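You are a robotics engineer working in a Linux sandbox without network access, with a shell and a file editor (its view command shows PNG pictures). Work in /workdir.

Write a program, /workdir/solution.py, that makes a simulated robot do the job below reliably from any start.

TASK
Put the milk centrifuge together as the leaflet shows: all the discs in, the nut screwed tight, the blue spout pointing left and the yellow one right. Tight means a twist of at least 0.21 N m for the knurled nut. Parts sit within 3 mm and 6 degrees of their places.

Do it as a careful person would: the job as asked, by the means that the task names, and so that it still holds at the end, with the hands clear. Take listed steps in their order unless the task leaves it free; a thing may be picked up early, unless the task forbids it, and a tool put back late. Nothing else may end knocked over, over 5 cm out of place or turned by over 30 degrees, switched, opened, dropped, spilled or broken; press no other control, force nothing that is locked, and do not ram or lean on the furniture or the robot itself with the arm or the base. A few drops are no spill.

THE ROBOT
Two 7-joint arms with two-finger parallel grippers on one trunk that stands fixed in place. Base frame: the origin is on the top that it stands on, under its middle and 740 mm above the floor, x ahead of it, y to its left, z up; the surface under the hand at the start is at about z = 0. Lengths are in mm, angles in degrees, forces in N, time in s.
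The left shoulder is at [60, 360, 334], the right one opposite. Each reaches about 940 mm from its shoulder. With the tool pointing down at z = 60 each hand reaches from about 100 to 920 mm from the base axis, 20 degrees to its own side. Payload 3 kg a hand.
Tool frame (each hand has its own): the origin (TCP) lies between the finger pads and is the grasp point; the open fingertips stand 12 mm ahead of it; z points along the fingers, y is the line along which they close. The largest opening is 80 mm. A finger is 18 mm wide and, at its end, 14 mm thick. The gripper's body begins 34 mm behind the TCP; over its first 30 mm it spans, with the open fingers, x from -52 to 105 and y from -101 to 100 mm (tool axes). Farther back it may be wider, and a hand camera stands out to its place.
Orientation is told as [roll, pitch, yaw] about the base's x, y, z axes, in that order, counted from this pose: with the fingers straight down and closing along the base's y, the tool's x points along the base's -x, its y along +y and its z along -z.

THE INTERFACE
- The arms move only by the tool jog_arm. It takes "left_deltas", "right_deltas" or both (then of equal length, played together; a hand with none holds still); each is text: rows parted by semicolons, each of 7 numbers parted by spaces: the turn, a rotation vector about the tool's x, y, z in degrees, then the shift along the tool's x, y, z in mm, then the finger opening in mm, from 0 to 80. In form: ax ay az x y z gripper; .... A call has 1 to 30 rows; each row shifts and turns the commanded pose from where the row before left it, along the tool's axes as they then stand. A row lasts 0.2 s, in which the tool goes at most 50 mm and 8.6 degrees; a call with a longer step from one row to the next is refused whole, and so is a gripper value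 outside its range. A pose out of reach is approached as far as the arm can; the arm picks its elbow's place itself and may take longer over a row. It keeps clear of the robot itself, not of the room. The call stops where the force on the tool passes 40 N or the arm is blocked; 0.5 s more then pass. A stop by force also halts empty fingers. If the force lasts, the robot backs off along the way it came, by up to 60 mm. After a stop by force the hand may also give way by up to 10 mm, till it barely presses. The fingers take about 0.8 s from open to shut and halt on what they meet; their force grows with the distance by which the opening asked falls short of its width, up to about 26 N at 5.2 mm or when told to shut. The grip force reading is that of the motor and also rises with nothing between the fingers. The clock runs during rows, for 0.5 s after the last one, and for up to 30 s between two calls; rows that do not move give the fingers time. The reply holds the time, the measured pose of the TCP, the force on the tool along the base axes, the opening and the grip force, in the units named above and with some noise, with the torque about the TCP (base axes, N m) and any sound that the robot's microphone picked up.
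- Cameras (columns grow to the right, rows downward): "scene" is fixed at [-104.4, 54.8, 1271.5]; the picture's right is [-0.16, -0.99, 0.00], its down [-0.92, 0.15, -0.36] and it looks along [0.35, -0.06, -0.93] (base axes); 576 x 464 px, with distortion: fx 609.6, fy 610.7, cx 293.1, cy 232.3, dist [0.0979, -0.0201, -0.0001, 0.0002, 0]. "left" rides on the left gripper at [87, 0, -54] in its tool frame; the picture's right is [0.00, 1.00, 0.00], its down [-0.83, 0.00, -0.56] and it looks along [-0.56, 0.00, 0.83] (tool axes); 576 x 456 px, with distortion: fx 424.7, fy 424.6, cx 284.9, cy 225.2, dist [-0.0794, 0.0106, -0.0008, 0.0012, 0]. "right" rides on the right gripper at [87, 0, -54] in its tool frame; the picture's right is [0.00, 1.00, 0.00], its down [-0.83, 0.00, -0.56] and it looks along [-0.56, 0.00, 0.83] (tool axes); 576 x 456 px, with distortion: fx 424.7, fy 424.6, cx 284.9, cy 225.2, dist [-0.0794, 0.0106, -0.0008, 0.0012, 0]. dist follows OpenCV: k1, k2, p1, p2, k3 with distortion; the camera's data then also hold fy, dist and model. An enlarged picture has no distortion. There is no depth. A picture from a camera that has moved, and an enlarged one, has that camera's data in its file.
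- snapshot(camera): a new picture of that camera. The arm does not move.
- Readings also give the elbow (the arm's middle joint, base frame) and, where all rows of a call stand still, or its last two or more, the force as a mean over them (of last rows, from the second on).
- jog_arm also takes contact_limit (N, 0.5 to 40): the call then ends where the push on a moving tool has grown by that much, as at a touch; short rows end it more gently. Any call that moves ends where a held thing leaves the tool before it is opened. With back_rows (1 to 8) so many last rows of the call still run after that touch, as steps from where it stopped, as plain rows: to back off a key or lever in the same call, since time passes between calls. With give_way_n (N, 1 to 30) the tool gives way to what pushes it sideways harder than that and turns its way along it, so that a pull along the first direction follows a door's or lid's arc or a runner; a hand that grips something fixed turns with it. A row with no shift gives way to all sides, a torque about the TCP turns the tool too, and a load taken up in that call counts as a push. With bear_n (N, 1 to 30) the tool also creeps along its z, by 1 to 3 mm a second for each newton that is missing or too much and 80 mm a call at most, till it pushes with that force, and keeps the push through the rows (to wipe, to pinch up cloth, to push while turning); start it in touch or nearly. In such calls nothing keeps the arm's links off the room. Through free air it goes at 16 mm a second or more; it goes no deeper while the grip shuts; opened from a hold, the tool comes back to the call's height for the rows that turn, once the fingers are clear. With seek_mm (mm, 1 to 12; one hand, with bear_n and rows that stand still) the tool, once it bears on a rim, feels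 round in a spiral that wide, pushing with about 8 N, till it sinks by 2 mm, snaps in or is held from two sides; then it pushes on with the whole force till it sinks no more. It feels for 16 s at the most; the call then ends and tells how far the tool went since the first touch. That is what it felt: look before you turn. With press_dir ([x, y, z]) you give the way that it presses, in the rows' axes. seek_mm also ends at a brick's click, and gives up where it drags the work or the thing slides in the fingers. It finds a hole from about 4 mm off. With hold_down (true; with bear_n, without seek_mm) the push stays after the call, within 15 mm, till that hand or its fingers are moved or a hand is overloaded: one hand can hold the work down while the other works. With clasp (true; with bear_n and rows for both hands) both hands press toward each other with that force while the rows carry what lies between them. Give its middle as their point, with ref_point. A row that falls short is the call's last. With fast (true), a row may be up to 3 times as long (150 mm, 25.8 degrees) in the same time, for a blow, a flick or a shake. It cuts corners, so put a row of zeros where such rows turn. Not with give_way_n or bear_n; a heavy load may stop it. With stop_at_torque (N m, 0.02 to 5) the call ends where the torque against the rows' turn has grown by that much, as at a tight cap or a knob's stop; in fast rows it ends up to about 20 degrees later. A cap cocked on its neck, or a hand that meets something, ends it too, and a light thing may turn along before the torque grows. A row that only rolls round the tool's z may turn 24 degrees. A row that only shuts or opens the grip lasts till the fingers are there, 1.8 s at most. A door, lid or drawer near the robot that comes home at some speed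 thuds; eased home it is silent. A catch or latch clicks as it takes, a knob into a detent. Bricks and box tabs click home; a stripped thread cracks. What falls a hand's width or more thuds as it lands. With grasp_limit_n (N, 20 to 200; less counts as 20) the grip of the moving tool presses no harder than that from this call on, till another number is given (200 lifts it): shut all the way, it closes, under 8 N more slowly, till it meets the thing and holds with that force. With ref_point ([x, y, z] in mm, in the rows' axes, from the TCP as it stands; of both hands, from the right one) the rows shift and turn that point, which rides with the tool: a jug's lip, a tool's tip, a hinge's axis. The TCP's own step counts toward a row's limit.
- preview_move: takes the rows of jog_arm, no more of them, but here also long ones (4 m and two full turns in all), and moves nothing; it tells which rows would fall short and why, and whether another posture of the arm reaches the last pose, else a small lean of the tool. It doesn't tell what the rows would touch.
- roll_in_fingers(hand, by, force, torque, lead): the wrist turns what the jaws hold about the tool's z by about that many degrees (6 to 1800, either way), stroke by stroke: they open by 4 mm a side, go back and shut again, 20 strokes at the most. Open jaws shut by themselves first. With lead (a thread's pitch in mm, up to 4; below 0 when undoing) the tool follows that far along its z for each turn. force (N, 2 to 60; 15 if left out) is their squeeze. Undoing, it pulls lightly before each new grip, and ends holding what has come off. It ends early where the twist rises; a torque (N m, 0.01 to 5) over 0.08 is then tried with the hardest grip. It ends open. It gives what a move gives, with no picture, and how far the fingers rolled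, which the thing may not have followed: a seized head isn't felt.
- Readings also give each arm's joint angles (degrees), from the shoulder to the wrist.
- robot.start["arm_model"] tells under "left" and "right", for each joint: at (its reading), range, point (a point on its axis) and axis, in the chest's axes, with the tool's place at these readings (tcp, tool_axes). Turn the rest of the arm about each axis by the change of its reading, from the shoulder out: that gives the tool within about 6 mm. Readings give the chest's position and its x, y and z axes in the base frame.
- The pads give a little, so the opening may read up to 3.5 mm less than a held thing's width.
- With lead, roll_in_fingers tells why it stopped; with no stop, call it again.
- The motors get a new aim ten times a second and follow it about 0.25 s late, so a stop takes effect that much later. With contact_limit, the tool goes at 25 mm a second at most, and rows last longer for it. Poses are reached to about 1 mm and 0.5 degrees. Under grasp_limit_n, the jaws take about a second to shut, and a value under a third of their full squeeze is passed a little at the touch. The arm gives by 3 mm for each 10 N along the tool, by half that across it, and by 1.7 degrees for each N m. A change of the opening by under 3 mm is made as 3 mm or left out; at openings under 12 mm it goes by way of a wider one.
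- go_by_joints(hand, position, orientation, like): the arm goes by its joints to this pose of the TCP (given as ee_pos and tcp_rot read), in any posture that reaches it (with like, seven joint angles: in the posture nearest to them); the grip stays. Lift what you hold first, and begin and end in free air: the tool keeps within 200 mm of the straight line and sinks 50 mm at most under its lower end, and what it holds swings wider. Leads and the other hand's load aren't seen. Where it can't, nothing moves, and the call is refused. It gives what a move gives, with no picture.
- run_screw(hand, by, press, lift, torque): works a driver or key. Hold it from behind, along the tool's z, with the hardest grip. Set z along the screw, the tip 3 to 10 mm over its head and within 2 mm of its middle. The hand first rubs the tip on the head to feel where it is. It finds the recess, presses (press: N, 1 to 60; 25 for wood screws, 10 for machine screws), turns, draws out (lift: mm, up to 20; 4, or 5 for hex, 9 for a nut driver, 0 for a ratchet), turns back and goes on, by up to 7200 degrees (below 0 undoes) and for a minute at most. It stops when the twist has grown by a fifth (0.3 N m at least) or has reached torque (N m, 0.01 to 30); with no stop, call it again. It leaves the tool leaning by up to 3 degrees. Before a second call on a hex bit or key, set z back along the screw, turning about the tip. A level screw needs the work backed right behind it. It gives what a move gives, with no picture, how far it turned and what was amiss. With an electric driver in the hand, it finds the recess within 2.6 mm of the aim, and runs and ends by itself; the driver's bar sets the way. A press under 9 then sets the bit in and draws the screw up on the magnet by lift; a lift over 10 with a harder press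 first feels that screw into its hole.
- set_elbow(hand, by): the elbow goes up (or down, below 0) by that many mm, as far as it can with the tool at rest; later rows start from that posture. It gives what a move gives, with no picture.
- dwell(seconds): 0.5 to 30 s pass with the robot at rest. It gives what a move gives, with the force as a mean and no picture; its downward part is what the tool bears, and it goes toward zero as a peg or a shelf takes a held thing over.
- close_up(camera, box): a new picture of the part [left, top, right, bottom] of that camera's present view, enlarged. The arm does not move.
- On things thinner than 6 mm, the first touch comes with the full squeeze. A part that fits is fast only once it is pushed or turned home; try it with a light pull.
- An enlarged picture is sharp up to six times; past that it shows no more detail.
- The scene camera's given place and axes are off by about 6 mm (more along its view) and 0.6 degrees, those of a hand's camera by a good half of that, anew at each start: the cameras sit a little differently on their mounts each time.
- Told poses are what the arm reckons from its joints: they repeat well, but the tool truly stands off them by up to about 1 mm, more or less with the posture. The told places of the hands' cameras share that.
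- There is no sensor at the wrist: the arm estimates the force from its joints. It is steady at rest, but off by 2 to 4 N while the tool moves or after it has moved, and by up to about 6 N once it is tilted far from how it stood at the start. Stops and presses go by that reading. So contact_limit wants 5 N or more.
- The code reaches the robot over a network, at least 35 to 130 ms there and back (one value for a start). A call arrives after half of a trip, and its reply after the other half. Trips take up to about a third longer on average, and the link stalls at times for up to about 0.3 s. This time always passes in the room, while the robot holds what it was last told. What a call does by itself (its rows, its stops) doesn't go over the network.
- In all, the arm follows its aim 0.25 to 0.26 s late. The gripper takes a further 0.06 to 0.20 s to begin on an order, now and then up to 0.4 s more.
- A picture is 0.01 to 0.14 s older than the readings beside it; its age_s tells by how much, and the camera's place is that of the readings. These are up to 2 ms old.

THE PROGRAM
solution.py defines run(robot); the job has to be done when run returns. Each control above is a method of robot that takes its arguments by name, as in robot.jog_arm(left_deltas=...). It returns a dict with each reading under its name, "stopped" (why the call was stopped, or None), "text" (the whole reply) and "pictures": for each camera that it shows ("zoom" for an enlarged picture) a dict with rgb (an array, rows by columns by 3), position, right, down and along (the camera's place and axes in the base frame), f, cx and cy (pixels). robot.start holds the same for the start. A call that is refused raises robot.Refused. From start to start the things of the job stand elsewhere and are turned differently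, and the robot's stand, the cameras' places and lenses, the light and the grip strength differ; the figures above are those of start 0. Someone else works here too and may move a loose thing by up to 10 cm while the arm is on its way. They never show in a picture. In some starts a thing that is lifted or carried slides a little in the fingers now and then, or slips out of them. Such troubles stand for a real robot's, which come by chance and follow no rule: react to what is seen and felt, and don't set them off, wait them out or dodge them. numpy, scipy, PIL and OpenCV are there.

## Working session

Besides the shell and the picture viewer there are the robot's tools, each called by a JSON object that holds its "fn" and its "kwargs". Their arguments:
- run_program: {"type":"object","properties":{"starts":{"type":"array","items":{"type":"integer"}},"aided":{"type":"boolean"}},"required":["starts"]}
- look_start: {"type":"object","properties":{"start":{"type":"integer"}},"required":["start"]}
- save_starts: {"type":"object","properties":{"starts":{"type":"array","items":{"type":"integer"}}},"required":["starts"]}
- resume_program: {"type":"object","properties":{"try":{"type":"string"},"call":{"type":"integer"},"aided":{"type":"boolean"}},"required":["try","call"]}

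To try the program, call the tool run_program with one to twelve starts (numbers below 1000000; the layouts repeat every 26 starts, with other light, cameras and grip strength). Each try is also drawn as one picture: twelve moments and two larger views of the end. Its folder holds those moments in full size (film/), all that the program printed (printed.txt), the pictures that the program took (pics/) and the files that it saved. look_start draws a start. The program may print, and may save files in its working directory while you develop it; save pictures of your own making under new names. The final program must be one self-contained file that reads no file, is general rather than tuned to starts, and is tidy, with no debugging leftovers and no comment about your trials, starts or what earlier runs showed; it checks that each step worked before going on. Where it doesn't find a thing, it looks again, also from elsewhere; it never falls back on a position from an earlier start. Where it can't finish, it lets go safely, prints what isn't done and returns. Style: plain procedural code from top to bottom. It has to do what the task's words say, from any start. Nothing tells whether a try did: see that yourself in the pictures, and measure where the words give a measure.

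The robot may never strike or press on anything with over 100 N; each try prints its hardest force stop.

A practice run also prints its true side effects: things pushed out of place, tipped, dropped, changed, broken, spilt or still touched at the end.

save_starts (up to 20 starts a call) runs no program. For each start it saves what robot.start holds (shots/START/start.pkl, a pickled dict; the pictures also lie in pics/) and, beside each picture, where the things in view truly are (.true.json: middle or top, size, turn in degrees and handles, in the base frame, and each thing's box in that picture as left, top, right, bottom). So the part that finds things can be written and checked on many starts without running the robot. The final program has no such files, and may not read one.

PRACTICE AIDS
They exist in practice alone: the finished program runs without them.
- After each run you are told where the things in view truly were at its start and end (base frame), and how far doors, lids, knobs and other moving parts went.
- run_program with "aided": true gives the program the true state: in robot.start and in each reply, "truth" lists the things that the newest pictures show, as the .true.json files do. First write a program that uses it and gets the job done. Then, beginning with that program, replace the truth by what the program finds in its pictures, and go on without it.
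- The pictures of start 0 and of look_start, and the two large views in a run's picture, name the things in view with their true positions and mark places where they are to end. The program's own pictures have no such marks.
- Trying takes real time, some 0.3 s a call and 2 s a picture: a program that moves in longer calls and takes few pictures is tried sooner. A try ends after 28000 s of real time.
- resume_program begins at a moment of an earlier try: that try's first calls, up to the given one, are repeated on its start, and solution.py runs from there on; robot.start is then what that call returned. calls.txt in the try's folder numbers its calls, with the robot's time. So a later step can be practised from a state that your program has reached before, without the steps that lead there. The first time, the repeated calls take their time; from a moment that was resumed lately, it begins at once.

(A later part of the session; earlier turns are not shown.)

```bash
cd /workdir; cat src/d_vision.py src/e_survey.py
```

```text
# ---------------------------------------------------------------- seeing

def nudge(x):
    """The small motion of six numbers: a shift and a turn."""
    return pose(x[:3], spin(x[3:6]))


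def told_pose(picture):
    axes = np.column_stack([picture['right'], picture['down'], picture['along']])
    return pose(picture['position'], Rotation.from_matrix(axes).as_matrix())


def view_of(camera, picture):
    """A picture without distortion, with its edges and with the pixels that fingers leave free."""
    lens = np.array([[picture['f'], 0, picture['cx']], [0, picture.get('fy', picture['f']), picture['cy']],
                     [0, 0, 1]], float)
    rgb = np.asarray(picture['rgb'], np.float32)
    maps = cv2.initUndistortRectifyMap(lens, np.array(picture.get('dist', np.zeros(5)), float), None, lens,
                                       rgb.shape[1::-1], cv2.CV_32FC1)
    rgb = np.maximum(cv2.remap(rgb, *maps, cv2.INTER_CUBIC, borderMode=cv2.BORDER_REPLICATE), 0)
    soft = cv2.GaussianBlur(12 * np.sqrt(rgb + 8), (0, 0), 0.8)
    dx, dy = cv2.Sobel(soft, cv2.CV_32F, 1, 0, scale=1 / 8), cv2.Sobel(soft, cv2.CV_32F, 0, 1, scale=1 / 8)
    slopes = np.dstack([(dx * dx).sum(2), (dx * dy).sum(2), (dy * dy).sum(2)])
    grain = np.sqrt(np.percentile(slopes[..., 0] + slopes[..., 2], 35))
    free = np.pad(np.ones(np.array(rgb.shape[:2]) - 6, np.uint8), 3)
    # The camera's place is taken from the tool's reading, by which the hand is also moved.
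    T = pose(tool(camera)[:3, 3], (told_pose(picture) @ np.linalg.inv(now.mounts[camera]))[:3, :3])
    view = Record(camera=camera, rgb=rgb, lens=lens, tool=T, told=T @ now.mounts[camera], slopes=slopes,
                  faint=1.5 + 1.5 * grain, free=free)
    to_camera, half = np.linalg.inv(eye_of(view)) @ T, now.reading[camera + '_width'] / 2
    for side in (-1, 1):
        finger = [(x, side * (half + y), z) for x in (-11.5, 11.5)
                  for y, z in ((-1.5, 14), (16, 14), (17, -4), (27, -20), (-1.5, -20))]
        hull = cv2.convexHull(np.round(pixels(view, apply(to_camera, finger))).astype(np.int32))
        cv2.fillConvexPoly(free, hull, 0)
    return view


def eye_of(view):
    """The pose of the camera that took a view."""
    return view.told @ now.corrections[view.camera]


def pixels(view, points):
    """Where points that are given in the camera's frame show in its picture."""
    image = points @ view.lens.T
    return image[..., :2] / np.maximum(image[..., 2:], 1)


def sample(image, places):
    places = np.clip(places, -9, 9999).astype(np.float32)
    return cv2.remap(image, places.reshape(len(places), -1, 2), None, cv2.INTER_LINEAR).reshape(
        places.shape[:-1] + image.shape[2:])


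def edge_strength(view, slopes, nx, ny):
    """How surely (0 to 1) there is an edge that runs across the direction (nx, ny)."""
    across = slopes[..., 0] * nx * nx + 2 * slopes[..., 1] * nx * ny + slopes[..., 2] * ny * ny
    strength = np.sqrt(np.maximum(4 * across - 3 * (slopes[..., 0] + slopes[..., 2]), 0))
    return strength ** 2 / (strength + view.faint) / (strength + view.faint / 2)


def edges_near(view, places, normals, offsets):
    """The strongest edges along each normal: their offsets in pixels and their strengths."""
    track = places[:, None] + offsets[:, None] * normals[:, None]
    sure = edge_strength(view, sample(view.slopes, track), normals[:, :1], normals[:, 1:])
    rise = cv2.GaussianBlur((sure / (1.001 - sure)).astype(np.float32), (5, 1), 1)
    before, here, after = rise[:, :-2], rise[:, 1:-1], rise[:, 2:]
    peak = (here > before) & (here >= after) & (sample(view.free, track[:, 1:-1]) > 0)
    where = offsets[1:-1] + 0.25 * (after - before) / np.maximum(2 * here - before - after, 1e-6)
    weight = np.where(peak, here / (1 + here), 0)
    best = np.argsort(-weight, 1)[:, :8]
    return np.take_along_axis(np.where(peak, where, 0), best, 1), np.take_along_axis(weight, best, 1)


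def seen_edges(view, part, T, covers):
    """The edge points of a part (posed in the camera's frame) that show, with their normals."""
    eye = np.linalg.inv(T)[:3, 3]
    points, directions = outline(part, eye)
    for cover, C in covers:
        to_cover = np.linalg.inv(C) @ eye_of(view)
        seen = ~hidden(cover, apply(to_cover @ T, points), to_cover[:3, 3])
        points, directions = points[seen], directions[seen]
    if len(points) == 0:
        return points, points[:, :2]
    places = pixels(view, apply(T, points))
    along = unit(pixels(view, apply(T, points + 0.1 * directions)) - places)
    seen = sample(view.free, places) > 0
    return points[seen], along[seen, ::-1] * (1, -1)


def match(views, part, placing, spread, covers=()):
    """Lays a part's edges over those of the views.

    placing(x, view) is the part's pose in the view's camera frame for the unknowns x, which lie
    about as far from zero as spread says. Covers (part, pose) may hide it. Gives x and the share
    of the edges that the pictures bear out.
    """
    spread = np.array(spread, float)
    x, support = np.zeros(len(spread)), 0.0
    for share, blurs in ((1, (2.5, 1.5)), (0.25, (1.5, 1.0, 0.7)), (0.03, (0.7, 0.6))):
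        sights = []
        for view in views:
            points, normals = seen_edges(view, part, placing(x, view), covers)
            if len(points) > 10:
                places = [pixels(view, apply(placing(x + step, view), points))
                          for step in np.vstack([0 * x, np.diag(spread) / 50])]
                slope = ((np.array(places[1:]) - places[0]) * normals).sum(-1).T * 50
                sights.append((view, places[0], normals, slope))
        if not sights:
            return x, 0.0
        slope = np.vstack([sight[3] for sight in sights], dtype=np.float32)
        reach = int(min(2 * share * np.median(length(slope)), 60)) + 5
        offsets = np.arange(-reach, reach + 0.1, 0.5, dtype=np.float32)
        where, weight = map(np.vstack, zip(*(edges_near(*sight[:3], offsets) for sight in sights)))
        rows = np.arange(len(slope))
        tries = share * now.dice.normal(size=(1500 if share > 0.1 else 20, len(x)))
        tries[0] = 0
        for blur in blurs:
            pull, target = np.zeros((2, len(rows), len(offsets)), np.float32)
            for place, strength in zip(where.T[..., None], weight.T[..., None]):
                near = strength * np.exp(-0.5 * ((offsets - place) / blur) ** 2)
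                pull, target = np.maximum(near, pull), np.where(near > pull, place, target)
            pull[:, [0, -1]] = 0
            for _ in range(4):
                bins = np.clip(np.float32(2 * tries) @ slope.T + 2 * reach + 0.5, 0, len(offsets) - 1).astype(np.int16)
                supports = pull[rows, bins].mean(1)
                order = np.argsort(0.004 * length(tries + x / spread) ** 2 - supports)[:40]
                best, support, bins = tries[order[0]], supports[order[0]], bins[order]
                weighted = (150 / len(rows) * pull[rows, bins])[..., None] * slope
                tries = np.linalg.solve(
                    np.swapaxes(weighted, 1, 2) @ slope + np.eye(len(x)),
                    ((weighted * target[rows, bins][..., None]).sum(1) - x / spread)[..., None])[..., 0]
        x = x + best * spread
    return x, support


def locate(views, name, guess, spread, covers=(), axes=np.eye(3), pivot=np.zeros(3)):
    """A part's pose near the guess, and how well the views bear it out.

    The spread holds three shifts and three turns, along the axes and about the pivot, a point in
    the part's own frame.
    """
    free = np.flatnonzero(spread)
    frame = pose(apply(guess, pivot), axes)

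    def moved(x):
        return frame @ nudge(x @ np.eye(6)[free]) @ np.linalg.inv(frame) @ guess

    x, support = match(views, PARTS[name], lambda x, view: np.linalg.inv(eye_of(view)) @ moved(x),
                       np.array(spread)[free], covers)
    return moved(x), support


# ---------------------------------------------------------------- finding things on the table

# Colours relative to the table top, as logarithms: red to green, blue to green, brightness.
COLOURS = [('grey', 0, 0, -0.2), ('grey', 0.03, -0.05, 0.5), ('black', 0.02, 0.02, -0.85),
           ('red', 0.6, -0.22, -0.1), ('red', 1.1, -0.15, -0.3), ('gold', 0.26, -0.72, -0.2),
           ('wood', 0.25, -0.36, 0), ('blue', -0.33, 0.31, -0.1), ('green', -0.28, -0.24, -0.25)]
CELL, CHART_CORNER, CHART_SIZE = 2.0, np.array([40.0, -860.0]), (390, 860)


def table_colour(views):
    return np.median(np.vstack([view.rgb[::8, ::8].reshape(-1, 3) for view in views]), 0)


def colour_mask(view, colour):
    """255 where a view has that colour; what is narrow and darker than its surroundings counts as dark."""
    if not hasattr(view, 'colours'):
        c = np.log((cv2.blur(view.rgb, (2, 2)) + 4) / (now.table[view.camera] + 4))
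        c = np.dstack([c[..., 0] - c[..., 1], c[..., 2] - c[..., 1], c.mean(2)])
        distances = [length((c - np.float32(known[1:])) * np.float32((1, 1, 0.35))) for known in COLOURS]
        view.colours = np.argmin(distances, 0).astype(np.uint8)
        around = cv2.morphologyEx(c[..., 2], cv2.MORPH_CLOSE, np.ones((35, 35)))
        view.dark = (c[..., 2] < np.minimum(around - 0.16, 0)) & (length(c[..., :2]) < 0.3)
    if colour == 'dark':
        return view.dark * np.uint8(255)
    return np.array([255 * (known[0] == colour) for known in COLOURS], np.uint8)[view.colours]


def edge_mask(view, direction):
    """How surely (0 to 255) an edge of about that direction in the picture lies at or next to each pixel."""
    if not hasattr(view, 'edges'):
        view.edges = [cv2.dilate(np.uint8(255 * edge_strength(view, view.slopes, -dy, dx)), np.ones((3, 3)))
                      for dx, dy, _ in heading(np.arange(0, 180, 15))]
    return view.edges[round(np.degrees(np.arctan2(direction[1], direction[0])) / 15) % 12]


def chart(views, points, mask):
    """For each place on the table: the mean of mask(view, index) at the points, set out from there."""
    total = np.zeros(CHART_SIZE[::-1] + (2,), np.float32)
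    for view in views:
        eye = eye_of(view)
        rays = np.array([(u, v, 1) for u in (0, view.free.shape[1]) for v in (0, view.free.shape[0])])
        rays = rays @ np.linalg.inv(view.lens).T @ eye[:3, :3].T
        cells = (eye[:2, 3] + rays[:, :2] * eye[2, 3] / np.maximum(-rays[:, 2:], 0.2) - CHART_CORNER) / CELL
        low, high = np.clip([cells.min(0), cells.max(0)], 0, CHART_SIZE).astype(int)
        free = 255 * view.free
        for index, point in enumerate(points if np.all(high > low) else ()):
            origin = point + [*(CHART_CORNER + CELL * low), 0] - eye[:3, 3]
            warp = view.lens @ eye[:3, :3].T @ np.column_stack([CELL * X, CELL * Y, origin])
            total[low[1]:high[1], low[0]:high[0]] += cv2.warpPerspective(
                cv2.merge([mask(view, index) & free, free]), warp, tuple(map(int, high - low)),
                flags=cv2.WARP_INVERSE_MAP | cv2.INTER_LINEAR)
    return total[..., 0] / np.maximum(total[..., 1], 0.8 * 255 * len(points))


def colour_chart(views, colour, points):
    masks = {id(view): colour_mask(view, colour) for view in views}
    return chart(views, points, lambda view, _: masks[id(view)])


def colour_share(views, part, T, points):
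    """How much of the given points of a part has its colour."""
    right = seen = 0
    for view in views:
        places = pixels(view, apply(np.linalg.inv(eye_of(view)) @ T, points))
        right += (sample(colour_mask(view, part.colour), places) / 255 * sample(view.free, places)).sum()
        seen += sample(view.free, places).sum()
    return right / max(seen, 1)


def rests(name):
    """The poses in which a part rests on the table or on its peg, but for its place and its turn."""
    return [np.eye(4)] + [LYING] * (name == 'tap') + [pose(ON_PEG * Z)] * ('disc' in name)


def landings(name):
    """Further poses, in which it may lie on or against something after a fall."""
    if name == 'tap':
        return [pose(height * Z, turn(0, slope)) @ LYING for height, slope in ((0, 18), (23, -18), (22, 0))]
    return [pose(height * Z) for height in (12, 30)] + [
        pose((8 + PARTS[name].radius * tilt / 60) * Z, spin(tilt * heading(angle)))
        for tilt in (15, 30) for angle in range(0, 360, 45)]


def at_rest(name, T):
    return any(abs(T[2, 3] - rest[2, 3]) < 3 and length(T[2, :3] - rest[2, :3]) < 0.06 for rest in rests(name))


def proposals(views, name, poses):
    """Places for these poses at which the views show something like that part, best first."""
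    part, found = PARTS[name], []
    if name == 'tap':
        poses = [pose(0 * Z, turn(2, yaw)) @ T for T in poses for yaw in range(0, 360 if tilt_of(T) else 180, 12)]
    for T in poses:
        points, directions = outline(part, apply(np.linalg.inv(T), (0.1, 0, 450)))
        chosen = np.abs(directions @ T[2, :3]) < 0.55
        if 'spout' in name:
            chosen &= length(points[:, :2]) < part.radius + 0.1
        chosen = now.dice.permutation(np.flatnonzero(chosen))[:45]
        points, directions = apply(T, points[chosen]), directions[chosen] @ T[:3, :3].T
        score = chart(views, points, lambda view, index: edge_mask(view, directions[index] @ view.told[:3, :3]))
        score *= np.minimum(colour_chart(views, part.colour, apply(T, part.patch)) + 0.3, 1)
        tops = np.argwhere((score == cv2.dilate(score, np.ones((9, 9)))) & (score > 0.15))
        found += [(score[j, i], pose([*(CHART_CORNER + CELL * np.array([i, j])), 0]) @ T) for j, i in tops]
    return [T for _, T in sorted(found, key=lambda item: -item[0])]


def showing(views, name, T):
    """The views that show a good share of the part."""
    part = PARTS[name]
    rim = np.vstack([part.radius * heading(np.arange(0, 360, 30)) + z * Z for z in (0, part.height)])
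    return [view for view in views
            if sample(view.free, pixels(view, apply(np.linalg.inv(eye_of(view)) @ T, rim))).mean() > 0.6]


def spout_yaw(views, name, T):
    """The way that a spout points, roughly, from its colour."""
    tube = PARTS[name].bars[0]
    top = apply(tube.pose, [(x, y, tube.half[2]) for x in (-10, 0, 10, 20) for y in (-8, 0, 8)])
    yaws = np.arange(0, 360, 3)
    shares = [colour_share(views, PARTS[name], T @ pose(0 * Z, turn(2, yaw)), top) for yaw in yaws]
    return yaws[np.argmax(sum(np.roll(shares, k) for k in range(-2, 3)))]


def examine(views, name, guess):
    """A thing of that name near the guess, with a score for how well the views bear it out."""
    views = showing(views, name, guess)
    part = PARTS[name]
    if 'spout' in name and views:
        guess = guess @ pose(0 * Z, turn(2, spout_yaw(views, name, guess)))
    spread = [2, 2, 0, 0, 0, 5 if part.bars else 0]
    if not at_rest(name, guess):
        spread[:5] = 3, 3, 6, 7, 7
    elif 'disc' in name and guess[2, 3] < ON_PEG - 5:
        spread[2:5] = 2.5, 7, 7
    T, support = locate(views, name, guess, spread, pivot=part.height / 2 * Z)
    share = max((colour_share([view], part, T, part.patch) for view in views), default=0)
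    doubts = sum(other.name == name and apart(other.pose, T) < 15 for other in now.mistaken)
    score = (support * min(share + 0.3, 1) - 0.08 * (not at_rest(name, guess))) * 0.75 ** doubts
    return Record(name=name, pose=T, support=support, score=score)


def overlaps(thing, others):
    middles = [apply(each.pose, PARTS[each.name].height / 2 * Z)[:2] for each in [thing, *others]]
    return any(length(middle - middles[0]) < 0.8 * max(PARTS[thing.name].radius, PARTS[other.name].radius, 25)
               for other, middle in zip(others, middles[1:]))


def find(views, names, known, stances):
    """As many of the named things as the views show apart from the known ones."""
    options = []
    for name, stance in product(dict.fromkeys(names), stances):
        tried = []
        for T in proposals(views, name, stance(name)):
            guess = Record(name=name, pose=T)
            if len(tried) < 2 * names.count(name) + 4 and not overlaps(guess, known) and could_be(guess) and all(
                    apart(T, other) > 8 or abs(T[2, 3] - other[2, 3]) > 5 for other in tried):
                tried.append(T)
                options.append(examine(views, name, T))
    found = []
    for thing in sorted(options, key=lambda thing: -thing.score):
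        wanted = names.count(thing.name) > sum(other.name == thing.name for other in found)
        if wanted and thing.score > 0.22 and not overlaps(thing, found) and could_be(thing):
            found.append(thing)
    return found


def in_the_open(T):
    """Whether a place lies on the free part of the table."""
    behind, along, _ = apply(np.linalg.inv(now.leaflet), T[:3, 3])
    ahead, aside, _ = T[:3, 3] - now.machine[:3, 3]
    return (behind < 0 or abs(along) > 210) and ahead < 500 and abs(aside) < 640 and apart(T, now.machine) > 65


def could_be(thing):
    """Whether there is room for a thing where it seems to be."""
    if thing.name == 'tap':
        rod = apply(thing.pose, np.arange(4, 80, 10)[:, None] * Z)
        if room_gap(rod, np.full(len(rod), 4), np.vstack([now.fixtures, ROBOT_POSTS - (0, 0, 12, 0)])) < 0:
            return False
    elif tilt_of(thing.pose) > 44:
        return False
    return in_the_open(thing.pose) and thing.pose[2, 3] > -5
```

```bash
cd /workdir; cat src/f_motion.py src/g_task.py
```

```text
# ---------------------------------------------------------------- moving

class Setback(Exception):
    """A step did not go as it should."""


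def call(control, **arguments):
    reply = getattr(now.robot, control)(**arguments)
    now.reading.update(reply)
    note_reply(control, arguments, reply)
    return reply


def joints(hand):
    return np.array(now.reading[hand + '_joint angles'], float)


def tool(hand):
    R = Rotation.from_euler('xyz', now.reading[hand + '_tcp_rot'], degrees=True).as_matrix()
    return pose(now.reading[hand + '_ee_pos'] + now.offsets[hand], R @ DOWN)


def width(hand):
    return now.reading[hand + '_width']


def look(hand):
    return view_of(hand, call('snapshot', camera=hand)['pictures'][hand])


def rows_to(hand, goal, step):
    """Rows that lead the tool straight to the goal."""
    start = tool(hand)
    shift, swing = goal[:3, 3] - start[:3, 3], spin_of(start[:3, :3].T @ goal[:3, :3])
    count = int(max(length(shift) / step, length(swing) / min(step, 7))) + 1
    return [[*swing / count, *shift / count @ start[:3, :3] @ spin(swing * k / count), now.opening[hand]]
            for k in range(count)]


def as_deltas(hand, rows):
    return {hand + '_deltas': ';'.join(' '.join('%.3f' % v for v in row) for row in rows)}


def play(hand, rows, **options):
    """Runs the rows; gives why they were stopped, or None."""
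    for first in range(0, len(rows), 30):
        stopped = call('jog_arm', **as_deltas(hand, rows[first:first + 30]), **options)['stopped']
        if stopped:
            return stopped
    return None


def still(hand, count):
    return [[0, 0, 0, 0, 0, 0, now.opening[hand]]] * count


def jog(hand, goal, step=30, **options):
    return play(hand, rows_to(hand, goal, step), **options)


def reaches(hand, goal):
    """Whether the tool can go straight there."""
    return 'short' not in now.robot.preview_move(**as_deltas(hand, rows_to(hand, goal, 30)))['text']


def settle(hand, goal, within=0.6):
    """Brings the tool to the goal as exactly as the arm can."""
    for attempt in range(7):
        stopped = jog(hand, goal, 20)
        allowed = within if attempt < 3 else 0.4 * attempt
        if apart(tool(hand), goal) < allowed and abs(tool(hand) - goal)[2, 3] < 1.5:
            return
        if stopped:
            break
    raise Setback('the %s hand does not get where it should' % hand)


def lower(hand, goal, gently):
    """Lowers the tool to the goal or until it touches, for the last few mm gently."""
    for _ in range(3):
        height = tool(hand)[2, 3]
        stopped = height > goal[2, 3] + gently + 1 and jog(hand, raised(goal, gently), 3, contact_limit=9)
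        stopped = stopped or jog(hand, goal, 1, contact_limit=6)
        note('   lower', (stopped or '')[:60], tool(hand)[2, 3] - goal[2, 3])
        if not stopped or tool(hand)[2, 3] < goal[2, 3] + gently + 1 or tool(hand)[2, 3] > height - 1:
            return


def set_fingers(hand, opening):
    now.opening[hand] = opening
    play(hand, still(hand, 3))


def posts_of(thing):
    """Upright posts (x, y, radius, top) that cover a thing."""
    part = PARTS[thing.name]
    corners = np.vstack([part.profile, (part.profile + np.roll(part.profile, 1, 0)) / 2])
    posts = [(0, 0, r, z) for r, z in corners
             if not np.any((corners[:, 0] >= r) & (corners[:, 1] >= z) & (corners.sum(1) > r + z))]
    posts += [(piece.pose[0, 3] + k * piece.half[0], 0, 1.3 * piece.half[1] + piece.coat,
               piece.corners[:, 2].max() + piece.coat) for piece in part.bars for k in (-0.8, -0.4, 0, 0.4, 0.8)]
    posts = np.array(posts, float)
    tops = apply(thing.pose, posts[:, [0, 1, 3]])
    return np.column_stack([tops[:, :2], posts[:, 2], tops[:, 2] + posts[:, 2] * length(thing.pose[:2, 2])])


def obstacles(without=()):
    things = [thing for thing in now.loose + now.stack if not any(thing is other for other in without)]
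    return np.vstack([now.fixtures] + [posts_of(thing) for thing in things])


def load_balls(name, grip):
    """Balls in the tool's frame round a part that is held with that pose."""
    part = PARTS[name]
    rims = [max(part.radius - 8, 0) * heading(np.arange(0, 360, 36)) + z * Z for z in (10, part.height - 6)]
    points = apply(grip, np.vstack(rims + [piece.corners for piece in part.bars]))
    return np.column_stack([points, np.full(len(points), 12)])


def riding(hand):
    """Balls round the fingers and what they hold."""
    if now.held and now.held.hand == hand:
        return np.vstack([finger_balls(width(hand)), load_balls(now.held.name, now.held.grip)])
    return finger_balls(width(hand))


def best_posture(hand, poses, posts, berth=0):
    """The easiest posture for the first pose from which the arm goes on to the others.

    Gives its ease and the joint angles; the other arm is taken to be at rest.
    """
    q = postures(hand, poses[0])
    ease = -0.06 * np.abs(q[:, [0, 2, 4]]).sum(1) - 0.01 * np.abs(q - joints(hand)).sum(1)
    worst, here = np.full(len(q), 99.0), q
    for T in poses:
        options = postures(hand, T)
        if len(options) == 0 or len(q) == 0:
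            return -np.inf, None
        steps = length(here[:, None] - options)
        here = options[steps.argmin(1)]
        gap = gaps(hand, here, np.zeros((0, 4)), posts, RESTING)
        room = np.maximum(3 * (gap[:, 1] - berth) + 3, 2 + (gap[:, 1] - berth) / 3)
        worst = np.minimum.reduce([worst, slack(here), gap[:, 0] - 2.5, room, 3 * gap[:, 2], 70 - steps.min(1)])
    ease = np.where(worst > 1, ease + 20 * np.log(np.clip(worst, 1, 20)), -np.inf)
    return ease.max(), q[ease.argmax()]


def swing(hand, q, splits=2):
    """One move by the joints; where the robot finds no way it is tried in halves."""
    T = tool_at(hand, q)
    angles = Rotation.from_matrix(T[:3, :3] @ DOWN).as_euler('xyz', degrees=True)
    try:
        reply = call('go_by_joints', hand=hand, position=T[:3, 3].tolist(), orientation=angles.tolist(),
                     like=q.tolist())
    except now.robot.Refused:
        note('refused', hand, joints(hand), q)
        if splits == 0:
            note(now.robot.preview_move(**as_deltas(hand, rows_to(hand, T, 30)))['text'])
            return np.abs(joints(hand) - q).max() < 25 and reaches(hand, T) and not jog(hand, T, 20)
        return swing(hand, (joints(hand) + q) / 2, splits - 1) and swing(hand, q, splits - 1)
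    if reply['stopped']:
        raise Setback('the %s arm was stopped on its way: %s' % (hand, reply['stopped']))
    return True


def travel(hand, q):
    """Takes the arm to that posture, clear of everything, with the other one out of the way."""
    if q is not RESTING:
        rest(OTHER[hand])
    for _ in range(3):
        route = way(hand, q, riding(hand), obstacles())
        if route and all(swing(hand, piece) for goal in route for piece in pieces(hand, joints(hand), goal)):
            return
    raise Setback('the %s arm finds no way' % hand)


def rest(hand):
    if np.abs(joints(hand) - RESTING).max() > 12:
        travel(hand, RESTING)


# ---------------------------------------------------------------- getting to know the place

def look_down(hand, place, height):
    """A view from straight above the place, or None if the hand cannot get there."""
    options = []
    for yaw in range(-180, 180, 30):
        R = pointing(yaw, 34)
        ease, q = best_posture(hand, [pose([*place, height] - R @ now.mounts[hand][:3, 3], R)], obstacles(), 25)
        options.append((ease - 0.15 * abs(yaw), q))
    for ease, q in sorted(options, key=lambda option: -option[0])[:2]:
        if ease > -20:
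            with suppress(Setback):
                travel(hand, q)
                return look(hand)
    return None


def find_machine():
    for hand, y in (('left', 0), ('right', -100), ('left', 200), ('right', -300)):
        view = look_down(hand, (320, y), 520)
        if view is not None:
            now.table[hand] = table_colour([view])
            for T in proposals([view], 'machine', rests('machine'))[:3]:
                T, support = locate([view], 'machine', T, (3, 3, 4, 0, 0, 0))
                if support > 0.2 and colour_share([view], PARTS['machine'], T, PARTS['machine'].patch) > 0.5:
                    return raised(T, -T[2, 3])
    raise Setback('the machine is not to be seen')


def look_round(hand, lift):
    """Views of the machine with the hand turned about over it."""
    facing = np.degrees(np.arctan2(*(now.machine[:3, 3] - MIRROR[hand] @ SHOULDER)[1::-1]))
    views = []
    for choices in ([(330, 0, 20), (300, 0, 25), (300, 30, 20), (300, -30, 20)],
                    [(235, yaw, 0) for yaw in (-105, -90, -70, -50)],
                    [(235, 0, 0)],
                    [(235, yaw, 0) for yaw in (105, 90, 70, 50)]):
        for height, yaw, pitch in choices:
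            T = pose(now.machine[:3, 3] + (height + lift) * Z, pointing(facing + yaw, pitch))
            ease, q = best_posture(hand, [T], obstacles())
            if ease > 5:
                travel(hand, q)
                views.append(look(hand))
                break
    return views


def calibrate(hand):
    """Finds how the hand's camera sits, and makes both arms agree on the machine's place."""
    views = look_round(hand, 0)
    sightings = [locate([view], 'machine', now.machine, (6, 6, 4, 0, 0, 0))[0][:3, 3] for view in views]
    middle = np.mean(sightings, 0) * (1, 1, 0)
    x, support = match(views, PARTS['machine'],
                       lambda x, view: np.linalg.inv(view.told @ nudge(x)) @ pose(middle + [x[6], x[7], 0]),
                       (3, 3, 3, 0.3, 0.3, 0.3, 2, 2))
    note('calibrated', hand, len(views), x, support, middle[:2] + x[6:])
    if len(views) < 3 or support < 0.25:
        raise Setback('the %s camera could not be calibrated' % hand)
    now.corrections[hand] = nudge(x)
    if hand == HANDS[0]:
        now.machine[:2, 3] = middle[:2] + x[6:]
    now.offsets[hand][:2] += now.machine[:2, 3] - middle[:2] - x[6:]
    return views


def machine_yaw(views):
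    """The way that the machine is turned, from the bolts in its foot."""
    yaws = np.arange(-30, 30.1, 0.5)
    bright = np.zeros(len(yaws))
    for view in views:
        bolts = now.machine[:3, 3] + 62 * heading(yaws[:, None] + (45, 135, 225, 315)) + 12 * Z
        places = pixels(view, apply(np.linalg.inv(eye_of(view)), bolts))
        red = cv2.GaussianBlur(view.rgb[..., 0] * view.free, (0, 0), 2)
        bright += sample(red, places).sum(1)
    return yaws[bright.argmax()]


def find_leaflet(views):
    """The leaflet stands somewhere along the back of the table."""
    guesses = [pose(now.machine[:3, 3] + (297, aside, 0)) for aside in range(-225, 226, 25)]
    T, support = max((locate(views, 'leaflet', guess, (12, 10, 0, 0, 0, 2)) for guess in guesses),
                     key=lambda fit: fit[1])
    note('machine yaw', yaw_of(now.machine), 'leaflet', T[:2, 3], yaw_of(T), support)
    if support < 0.15:
        raise Setback('the leaflet is not to be seen')
    return T


def box(T, low, high):
    """The six planes (normal, distance) round a box."""
    normals = np.vstack([T[:3, :3].T, -T[:3, :3].T])
    return np.column_stack([normals, np.concatenate([high, -np.array(low)]) + normals @ T[:3, 3]])


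def wooden_things(views):
    """The solids and posts of the peg board and of the block."""
    wood = (colour_chart(views, 'wood', np.array([10 * Z])) > 0.5).astype(np.uint8)
    wood = cv2.morphologyEx(wood, cv2.MORPH_OPEN, np.ones((3, 3)))
    solids, posts = [], []
    for contour in cv2.findContours(wood, cv2.RETR_EXTERNAL, cv2.CHAIN_APPROX_NONE)[0]:
        middle, size, yaw = cv2.minAreaRect(contour)
        T, half = pose([*(CHART_CORNER + CELL * np.array(middle)), 0], turn(2, yaw)), CELL * np.array(size) / 2
        if half.min() > 18 and in_the_open(T):
            note('wood', T[:2, 3], 2 * half, yaw)
            solids.append(box(T, [*-half, -50], [*half, 10]))
            counts = np.maximum(np.round(half / 41), 1)
            posts += [(*apply(T, (x, y, 0))[:2], 17, 36) for x in 82 * (np.arange(counts[0]) - counts[0] / 2 + 0.5)
                      for y in 82 * (np.arange(counts[1]) - counts[1] / 2 + 0.5)]
    return solids, posts


def survey():
    """Calibrates the cameras, and finds the machine, the parts and all that is in the way."""
    walls = [np.array([[-1.0, 0, 0, -835]]), np.array([[0.0, 1, 0, -600]])]
    now.solids = walls + [box(np.eye(4), (560, -600, 0), (860, 600, 290))]
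    now.fixtures = np.array([(310, y, 90, 170) for y in (-200, -100, 0, 100)], float)
    for hand in HANDS:
        jog(hand, raised(tool(hand), np.clip(450 - tool(hand)[2, 3], 0, 150)))
    now.machine = find_machine()
    x, y, _ = now.machine[:3, 3]
    walls[1][0, 3] = y - 700
    now.fixtures = np.array([(x, y, 70, 85), (x, y, 10, 160)])
    views, near_views = [], []
    for hand, side in zip(HANDS, (1, -1)):
        near_views += calibrate(hand)
        own = [look_down(hand, (ahead, y + side * aside), 520)
               for ahead, aside in ((290, 150), (560, 150), (560, 430), (290, 430))]
        own = [view for view in own if view is not None]
        now.table[hand] = table_colour(own or near_views[-3:])
        views += own
    now.machine[:3, :3] = turn(2, machine_yaw(near_views))
    now.leaflet = find_leaflet(views)
    face = PARTS['leaflet'].bars[0].pose
    tent = np.vstack([box(now.leaflet, (-3, -213, 0), (200, 213, 272)),
                      box(now.leaflet @ face, (-200, -300, -300), (200, 300, 3))[2]])
    solids, pegs = wooden_things(views)
    now.solids = walls + [tent] + solids
    body = [(0, 0, 70, 12), (0, 0, 54, 72), (-48, -18, 17, 55), (-48, 0, 17, 55), (-48, 18, 17, 55)]
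    cord = [(60 + 15 * k, 0, 9, top) for k, top in enumerate((32, 30, 24, 14, 10, 10, 10))]
    now.fixtures = np.array([(*apply(now.machine, (a, b, 0))[:2], r, top) for a, b, r, top in body + cord] + pegs)
    now.stack = [Record(name='machine', pose=now.machine)]
    now.loose = find(views, ORDER, [], [rests])
    note('found', [(thing.name, *thing.pose[:3, 3].round().tolist(), round(float(thing.score), 2)) for thing in now.loose])
```

```bash
cd /workdir; cat src/h_pick.py
```

```text
# ---------------------------------------------------------------- keeping track of the loose parts

def missing():
    """The names of the parts whose whereabouts are not known."""
    names = list(ORDER)
    for thing in now.stack[1:] + now.loose + ([now.held] if now.held else []):
        names.remove(thing.name)
    return names


def forget(thing):
    now.loose = [other for other in now.loose if other is not thing]


def lose(thing, why):
    """Notes that a thing is not where it was taken to be."""
    forget(thing)
    now.mistaken.append(thing)
    now.hints = [thing.pose[:2, 3]]
    raise Setback(why)


def search(hints):
    """Looks for the missing parts, first where the hints say and then all over the table."""
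    y = now.machine[1, 3]
    around = [hint + 130 * heading(angle)[:2] for hint in hints for angle in (0, 90, 180, 270)]
    all_over = [(ahead, y + aside) for aside in (-480, -240, 0, 240, 480) for ahead in (250, 520)]
    for place in [*hints, *around, *all_over]:
        if not missing():
            return
        hand = 'left' if place[1] > 0 else 'right'
        view = look_down(hand, place, 430) or look_down(OTHER[hand], place, 430)
        if view:
            found = find([view], missing(), now.loose, [rests, landings])
            note('search', np.array(place), missing(), [(t.name, t.pose[:3, 3], round(tilt_of(t.pose)), round(float(t.score), 2)) for t in found])
            now.loose += found
    now.mistaken = []


def review(hand, thing):
    """Makes sure that a thing and its neighbours still are where they were; says whether they are."""
    view = look_down(hand, thing.pose[:2, 3], 430)
    moved = []
    for other in now.loose if view else ():
        if apart(other.pose, thing.pose) < 170 + PARTS[other.name].radius and showing([view], other.name, other.pose):
            seen = examine([view], other.name, other.pose)
            note('   review', other.name, seen.support, apart(seen.pose, other.pose))
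            if seen.support < 0.2 or apart(seen.pose, other.pose) > 6:
                note('moved?', other.name, other.pose[:3, 3], seen.pose[:3, 3], seen.support)
                moved.append(other)
    for other in moved:
        forget(other)
    if moved:
        search([other.pose[:2, 3] for other in moved])
    return not moved


def measure(view, thing, spread):
    """Measures a loose thing anew from close by."""
    part = PARTS[thing.name]
    swivel, rise, lean = 3 * bool(part.bars), 1, 1.5 * (thing.name != 'tap')
    if not at_rest(thing.name, thing.pose):
        rise, lean = 1.3 * spread, 1.5 * spread
    T, support = locate([view], thing.name, thing.pose, (spread, spread, rise, lean, lean, swivel),
                        pivot=part.height / 2 * Z)
    note('measured', thing.name, T[:3, 3], (T - thing.pose)[:3, 3], 'tilt', tilt_of(T), support)
    for height in (0, ON_PEG):
        if abs(T[2, 3] - height) < 3 and tilt_of(T) < 3.5:
            level = pose([*T[:2, 3], height], turn(2, yaw_of(T)))
            T, support = locate([view], thing.name, level, (1, 1, 0.2, 0, 0, swivel))
            note('   level', T[:3, 3], support)
    remember(view, thing.name, T)
    if support < 0.22:
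        lose(thing, 'the %s is not where it was' % thing.name)
    thing.pose = T


# ---------------------------------------------------------------- planning a grip

# The hand's pitch and its height over the grip, in the order in which they are tried.
APPROACHES = [(0, 65), (20, 65), (42, 65), (0, 25), (32, 45), (-8, 45)]


def seat_of(name):
    """Where the next part of that name belongs."""
    height = HANDLING[name].seat + 3.5 * sum(thing.name == name == 'disc' for thing in now.stack)
    yaw = yaw_of(now.machine) + (-90 if name == 'yellow spout' else 90)
    return pose(now.machine[:3, 3] + height * Z, turn(2, yaw))


def lying(thing):
    return tilt_of(thing.pose) > 45


def clearance(thing):
    """How far above its grip the fingers are clear of a thing."""
    tips = 15 if 'spout' in thing.name else HANDLING[thing.name].tips
    return 25 if lying(thing) else PARTS[thing.name].height + 5 - tips


def grips(thing, pitch):
    """The ways to hold a thing with the hand at that pitch.

    Each gives the tool's pose in the thing's frame, the width between the pads, and whether the
    thing can be put into the machine with it.
    """
    name, how = thing.name, HANDLING[thing.name]
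    tips = pose(-turn(1, pitch) @ (9 * np.sign(pitch), 0, -FINGER_AHEAD), pointing(0, pitch))
    if lying(thing):
        for x, z, yaws, span in ((0, 75, (90, -90), 44), (0, 55, (90, -90), 8), (0, 30, (90, -90), 8),
                                 (14, 75, (0, 180), 14), (-14, 75, (0, 180), 14)):
            for yaw in yaws:
                final = (span, yaw) == (44, -90) and pitch > 40
                yield pose((x, -6, z), turn(0, -90) @ turn(2, yaw)) @ tips, span, final
        return
    final = {'ring': pitch > 40, 'nut': pitch == 0, 'float': pitch == 0, 'blue spout': False}.get(name, True)
    for side in (1, -1) if how.out else (1,):
        for yaw in range(0, 360, 90 if name == 'tap' else 15):
            T = pose(0 * Z, turn(2, yaw)) @ pose((0, side * how.out, how.tips), turn(0, -side * how.lean)) @ tips
            if 'spout' not in name or abs(wrap(yaw + side * 90)) > 35:
                yield T, 44 if name == 'tap' and yaw % 180 else how.width, final
    if 'spout' in name:
        yield pose((84 - 0.3 * pitch, 0, 27), pointing(0, pitch)), 21, pitch > 35 or name == 'yellow spout'
        if pitch == 0:
            yield pose((84, 0, 27), pointing(180)), 21, True


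def lowest(name, grip, seat):
    """The lowest height to which a held part's foot is taken; discs slide down the rest of the way."""
    if name == 'disc':
        return max(127, seat[2, 3] + 12) - np.linalg.inv(grip)[2, 3]
    return seat[2, 3] + {'ring': 1.5, 'nut': 6}.get(name, -2.5)


def placing(hand, name, grip):
    """The easiest way to bring a held part to its seat: the ease, the posture over it and the seat."""
    options, hover = [], max(posts_of(thing)[:, 3].max() for thing in now.stack) + 30
    for yaw in {'tap': (0, 180), 'blue spout': (0,), 'yellow spout': (0,)}.get(name, range(0, 360, 30)):
        seat = seat_of(name) @ pose(0 * Z, turn(2, yaw))
        heights = hover, lowest(name, grip, seat)
        poses = [raised(seat, height - seat[2, 3]) @ np.linalg.inv(grip) for height in heights]
        if name == 'nut':
            poses += [poses[1] @ pose(0 * Z, turn(2, roll)) for roll in np.linspace(0, STROKE, 6)[1:]]
        options.append((*best_posture(hand, poses, obstacles(now.stack)), seat))
    return max(options, key=lambda option: option[0])


def finger_room(T, opening, posts):
    """The gap between the open fingers at T and what stands round them."""
    balls = finger_balls(opening)
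    middles = apply(T, balls[:, :3])
    under = (middles[:, 2] - balls[:, 3]).min() + 3
    return min(room_gap(middles, balls[:, 3], posts), 10 * under if under < 0 else 99)


def pick_plans(thing, posts, final):
    """Ways to pick a thing up, best first; if final, only those with which it can be put in."""
    plans = []
    for pitch, hover in APPROACHES:
        hover, places = max(hover, clearance(thing) + 5), {}
        for index, (hold, span, fit) in enumerate(grips(thing, pitch)):
            T, grip, opening = thing.pose @ hold, np.linalg.inv(hold), span + HANDLING[thing.name].spare
            room = finger_room(T, opening, posts)
            for hand in HANDS if fit or not final else ():
                ease, q = best_posture(hand, [raised(T, hover), T], posts)
                kind = (hand, index if PARTS[thing.name].bars else round(grip[1, 3]))
                if ease > -np.inf and kind not in places:
                    places[kind] = placing(hand, thing.name, grip)[0] if final else 50
                if ease > -np.inf and places[kind] > -np.inf:
                    ease += 0.5 * places[kind] + 3 * min(places[kind], 0)
                    ease += 2 * min(room, 8) + 10 * min(room, 0) - 0.4 * abs(pitch) - 200 * max(abs(T[2, 1]) - 0.15, 0)
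                    plans.append(Record(thing=thing, hand=hand, grip=grip, span=span, opening=opening, posture=q,
                                        ease=ease, hover=hover))
                    note(setattr(plans[-1], 'room', room) or setattr(plans[-1], 'pitch', pitch))
        if ease_of(plans) > 50:
            break
    return sorted(plans, key=lambda plan: -plan.ease)


def ease_of(plans):
    return max([plan.ease for plan in plans], default=-np.inf)


# ---------------------------------------------------------------- picking up

def empty(hand):
    return width(hand) < 0.5


def in_tool(view, name, guess, spread, covers=()):
    """A held part's pose in the tool's frame, and how well the view bears it out.

    The spread is given level along the pads, across them and downward; it turns about the pads.
    """
    across = view.tool[:3, 1]
    along = unit(np.cross(Z, across))
    axes = np.column_stack([along, across, np.cross(along, across)])
    T, support = locate([view], name, view.tool @ guess, spread, covers, axes, apply(np.linalg.inv(guess), PADS))
    return np.linalg.inv(view.tool) @ T, support


def check_grip(view, covers=(), touched=False):
    """Follows how the held part has slid in the fingers, or has been tipped by a touch."""
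    held = now.held
    spread = (0.7, 0.7, 3, 1.5, 4, 2 * bool(PARTS[held.name].bars))
    _, support = in_tool(view, held.name, held.seen, (0.1, 0.1, 0.1, 0.1, 0.1, 0), covers)
    slid, better = in_tool(view, held.name, held.seen, spread, covers)
    if max(support, better) < 0.75 * held.support:
        guesses = [held.first] + [pose(-slide * view.tool[2, :3]) @ held.seen for slide in (6, 12)]
        if touched:
            guesses += [pose(PADS, turn(1, tip)) @ pose(-PADS) @ held.seen for tip in (-24, -16, -8, 8, 16, 24)]
        fits = [in_tool(view, held.name, guess, spread, covers) for guess in guesses]
        far, best = max(fits, key=lambda fit: fit[1])
        if best > 1.2 * max(support, better) + 0.03:
            slid, better = far, best
    note('in hand', held.name, 'same', support, 'slid', better, (slid - held.seen)[:3, 3], spin_of((slid @ np.linalg.inv(held.seen))[:3, :3]), width(held.hand), 'of', held.support)
    remember(view, held.name, view.tool @ slid)
    if empty(held.hand) or max(support, better) < min(0.17, 0.5 * held.support - 0.03):
        raise Setback('the %s has slipped' % held.name)
    if better > 1.15 * support + 0.02:
        held.grip, held.seen = slid @ np.linalg.inv(held.seen) @ held.grip, slid


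def grasp(thing, hand, grip, span):
    """Lowers the open fingers round a thing and shuts them; says whether they hold it."""
    name, goal, opening = thing.name, thing.pose @ np.linalg.inv(grip), now.opening[hand]
    settle(hand, raised(goal, clearance(thing)))
    lower(hand, goal, 3)
    note('down', (tool(hand) - goal)[:3, 3], now.reading[hand + '_force'])
    if tool(hand)[2, 3] > goal[2, 3] + 5:
        raise Setback('the fingers do not get down to the %s' % name)
    set_fingers(hand, 0)
    note('shut', width(hand), now.reading[hand + '_grip_force'], now.reading[hand + '_force'])
    if empty(hand) or not span - 5 < width(hand) < span + 2.5:
        set_fingers(hand, opening)
        return False
    view, swivel = look(hand), 1.5 * bool(PARTS[name].bars)
    T, support = locate([view], name, thing.pose, (1, 1, 0.2, 0.2, 0.2, swivel), pivot=np.linalg.inv(grip)[:3, 3])
    grip = np.linalg.inv(view.tool) @ T
    seen, better = in_tool(view, name, grip, (1, 0.7, 1, 1, 1.5, swivel))
    now.held = Record(name=name, hand=hand, span=span, home=T, first=seen, seen=seen, support=better,
                      grip=seen if better > 1.4 * support else grip)
    note('gripped', grip[:3, 3], (T - thing.pose)[:3, 3], support, 'free', (seen - grip)[:3, 3], spin_of((seen @ np.linalg.inv(grip))[:3, :3]), better)
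    remember(view, name, T)
    return True


def approach(plans):
    """Brings a hand over the thing that the plans are for; gives the plan that it follows."""
    thing = plans[0].thing
    if not review(plans[0].hand, thing):
        raise Setback('something has been moved')
    for plan in plans[now.retries % 2::2][:4] or plans:
        with suppress(Setback):
            note('plan', thing.name, plan.hand, plan.posture, 'pitch', plan.pitch, 'span', plan.span, plan.ease, plan.room)
            travel(plan.hand, plan.posture)
            if reaches(plan.hand, thing.pose @ np.linalg.inv(plan.grip)):
                return plan
    raise Setback('no hand gets to the %s' % thing.name)


def pick(plans):
    plan = approach(plans)
    thing, hand = plan.thing, plan.hand
    set_fingers(hand, plan.opening)
    measure(look(hand), thing, 3)
    jog(hand, raised(thing.pose @ np.linalg.inv(plan.grip), clearance(thing)))
    measure(look(hand), thing, 1)
    if not grasp(thing, hand, plan.grip, plan.span):
        lose(thing, 'the fingers have missed the %s' % thing.name)
    forget(thing)
    if jog(hand, raised(tool(hand), 22), 4) or jog(hand, raised(tool(hand), plan.hover - 22), 15):
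        raise Setback('the %s does not come up' % thing.name)
    check_grip(look(hand))


def release():
    """Opens the fingers a little and draws the hand up."""
    hand = now.held.hand
    set_fingers(hand, now.held.span + (5 if now.held.name == 'float' else 9))
    now.held = None
    jog(hand, raised(tool(hand), 25), 5)
    jog(hand, raised(tool(hand), 40))


def free_places(name, home):
    """Poses at which a part would have room on the table: near its home, then where both hands reach."""
    rest_pose = pose(0 * Z) if tilt_of(home) < 45 else pose(-40 * Y) @ LYING
    reach = max([PARTS[name].radius + 25] + [length(piece.corners).max() for piece in PARTS[name].bars])
    spots = np.array([(x, now.machine[1, 3] + y, 0) for x in range(240, 640, 20) for y in range(-560, 561, 20)])
    posts = np.vstack([obstacles(), ROBOT_POSTS + (0, 0, 50, 0), (*now.machine[:2, 3], 110, 300)])
    room = room_gap(spots[:, None] + 5 * Z, np.array([reach]), posts)
    chosen = []
    for centre, count in ((home[:3, 3], 6), (450 * X, 11)):
        order = np.argsort(0.05 * length(spots - centre) - np.minimum(room, 50))
        for spot in spots[order][room[order] > 0]:
            if len(chosen) < count and all(length(spot - other) > 70 for other in chosen):
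                chosen.append(spot)
    return [[pose(spot, turn(2, yaw)) @ rest_pose for yaw in range(0, 360, 30)] for spot in chosen]


def put_aside():
    """Sets the held part down on a free spot of the table, from where it is easily put in."""
    held, posts, options = now.held, obstacles(), []
    for poses in free_places(held.name, held.home):
        tools = [T @ np.linalg.inv(held.grip) for T in poses]
        ways = [(*best_posture(held.hand, [raised(T, 65), T], posts), T) for T in tools]
        for ease, q, T in sorted(ways, key=lambda option: -option[0])[:8 if PARTS[held.name].bars else 1]:
            if ease > 10:
                again = pick_plans(Record(name=held.name, pose=T @ held.grip), posts, True)
                options.append((min(ease + 30, ease_of(again)), q, T))
        if any(option[0] > 65 for option in options):
            break
    if not options:
        raise Setback('there is no room to put the %s down' % held.name)
    ease, q, T = max(options, key=lambda option: option[0])
    home = T @ held.grip
    note('aside', held.name, home[:3, 3], yaw_of(home), ease)
    travel(held.hand, q)
    with suppress(Setback):
        check_grip(look(held.hand))
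    T = home @ np.linalg.inv(held.grip)
    jog(held.hand, raised(T, 14))
    lower(held.hand, raised(T, -3), 7)
    if empty(held.hand):
        raise Setback('the %s has slipped' % held.name)
    home[:2, 3] = (tool(held.hand) @ held.grip)[:2, 3]
    now.loose.append(Record(name=held.name, pose=home))
    release()


def shift(thing):
    """Moves a thing to a better place on the table; says whether it could."""
    plans = pick_plans(thing, obstacles([thing]), False)
    if plans:
        pick(plans)
        put_aside()
    return bool(plans)


def covering(thing):
    """The loose things that lean on this one."""
    return [other for other in now.loose if other.pose[2, 3] > thing.pose[2, 3] + 1.5 and tilt_of(other.pose) > 3
            and not lying(other)
            and apart(thing.pose, other.pose) < PARTS[thing.name].radius + PARTS[other.name].radius - 1]


def make_room(name):
    """Moves aside what could hardly be reached once that part is on the machine."""
    posts = np.vstack([obstacles(now.loose), posts_of(Record(name=name, pose=seat_of(name)))])
    for thing in list(now.loose):
        if thing.name != name and apart(thing.pose, now.machine) < 250 and any(thing is other for other in now.loose):
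            later = ease_of(pick_plans(thing, posts, False))
            if later < 30 and ease_of(pick_plans(thing, obstacles([thing]), False)) > later + 20:
                note('make room', thing.name, later)
                shift(thing)


def fetch(name):
    """Picks up a part of that name, after moving away whatever hinders that."""
    for wished_ease in (35, 35, 0, -np.inf):
        if name in missing():
            search(now.hints)
        things = [thing for thing in now.loose if thing.name == name]
        if not things:
            raise Setback('the %s is not to be found' % name)
        things.sort(key=lambda thing: 99 * len(covering(thing)) - thing.pose[2, 3]
                    + 9 * now.retries * now.dice.random())
        thing, plans = things[0], []
        if covering(thing) and shift(covering(thing)[0]):
            continue
        for other in things:
            if ease_of(plans) < 50 and (other is thing or not covering(other)):
                plans = max(plans, pick_plans(other, obstacles([other]), True), key=ease_of)
        thing = plans[0].thing if plans else thing
        if ease_of(plans) < wished_ease:
            if ease_of(pick_plans(thing, obstacles([thing]), False)) > ease_of(plans) + 35 and shift(thing):
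                continue
            neighbours = sorted(now.loose, key=lambda other: apart(other.pose, thing.pose))[1:4]
            helpful = [other for other in neighbours if apart(other.pose, thing.pose) < 200
                       and ease_of(pick_plans(thing, obstacles([thing, other]), False)) > max(ease_of(plans) + 35, 0)]
            if helpful and shift(helpful[0]):
                continue
        if plans:
            return pick(plans)
    raise Setback('no hand gets to the %s' % name)
```

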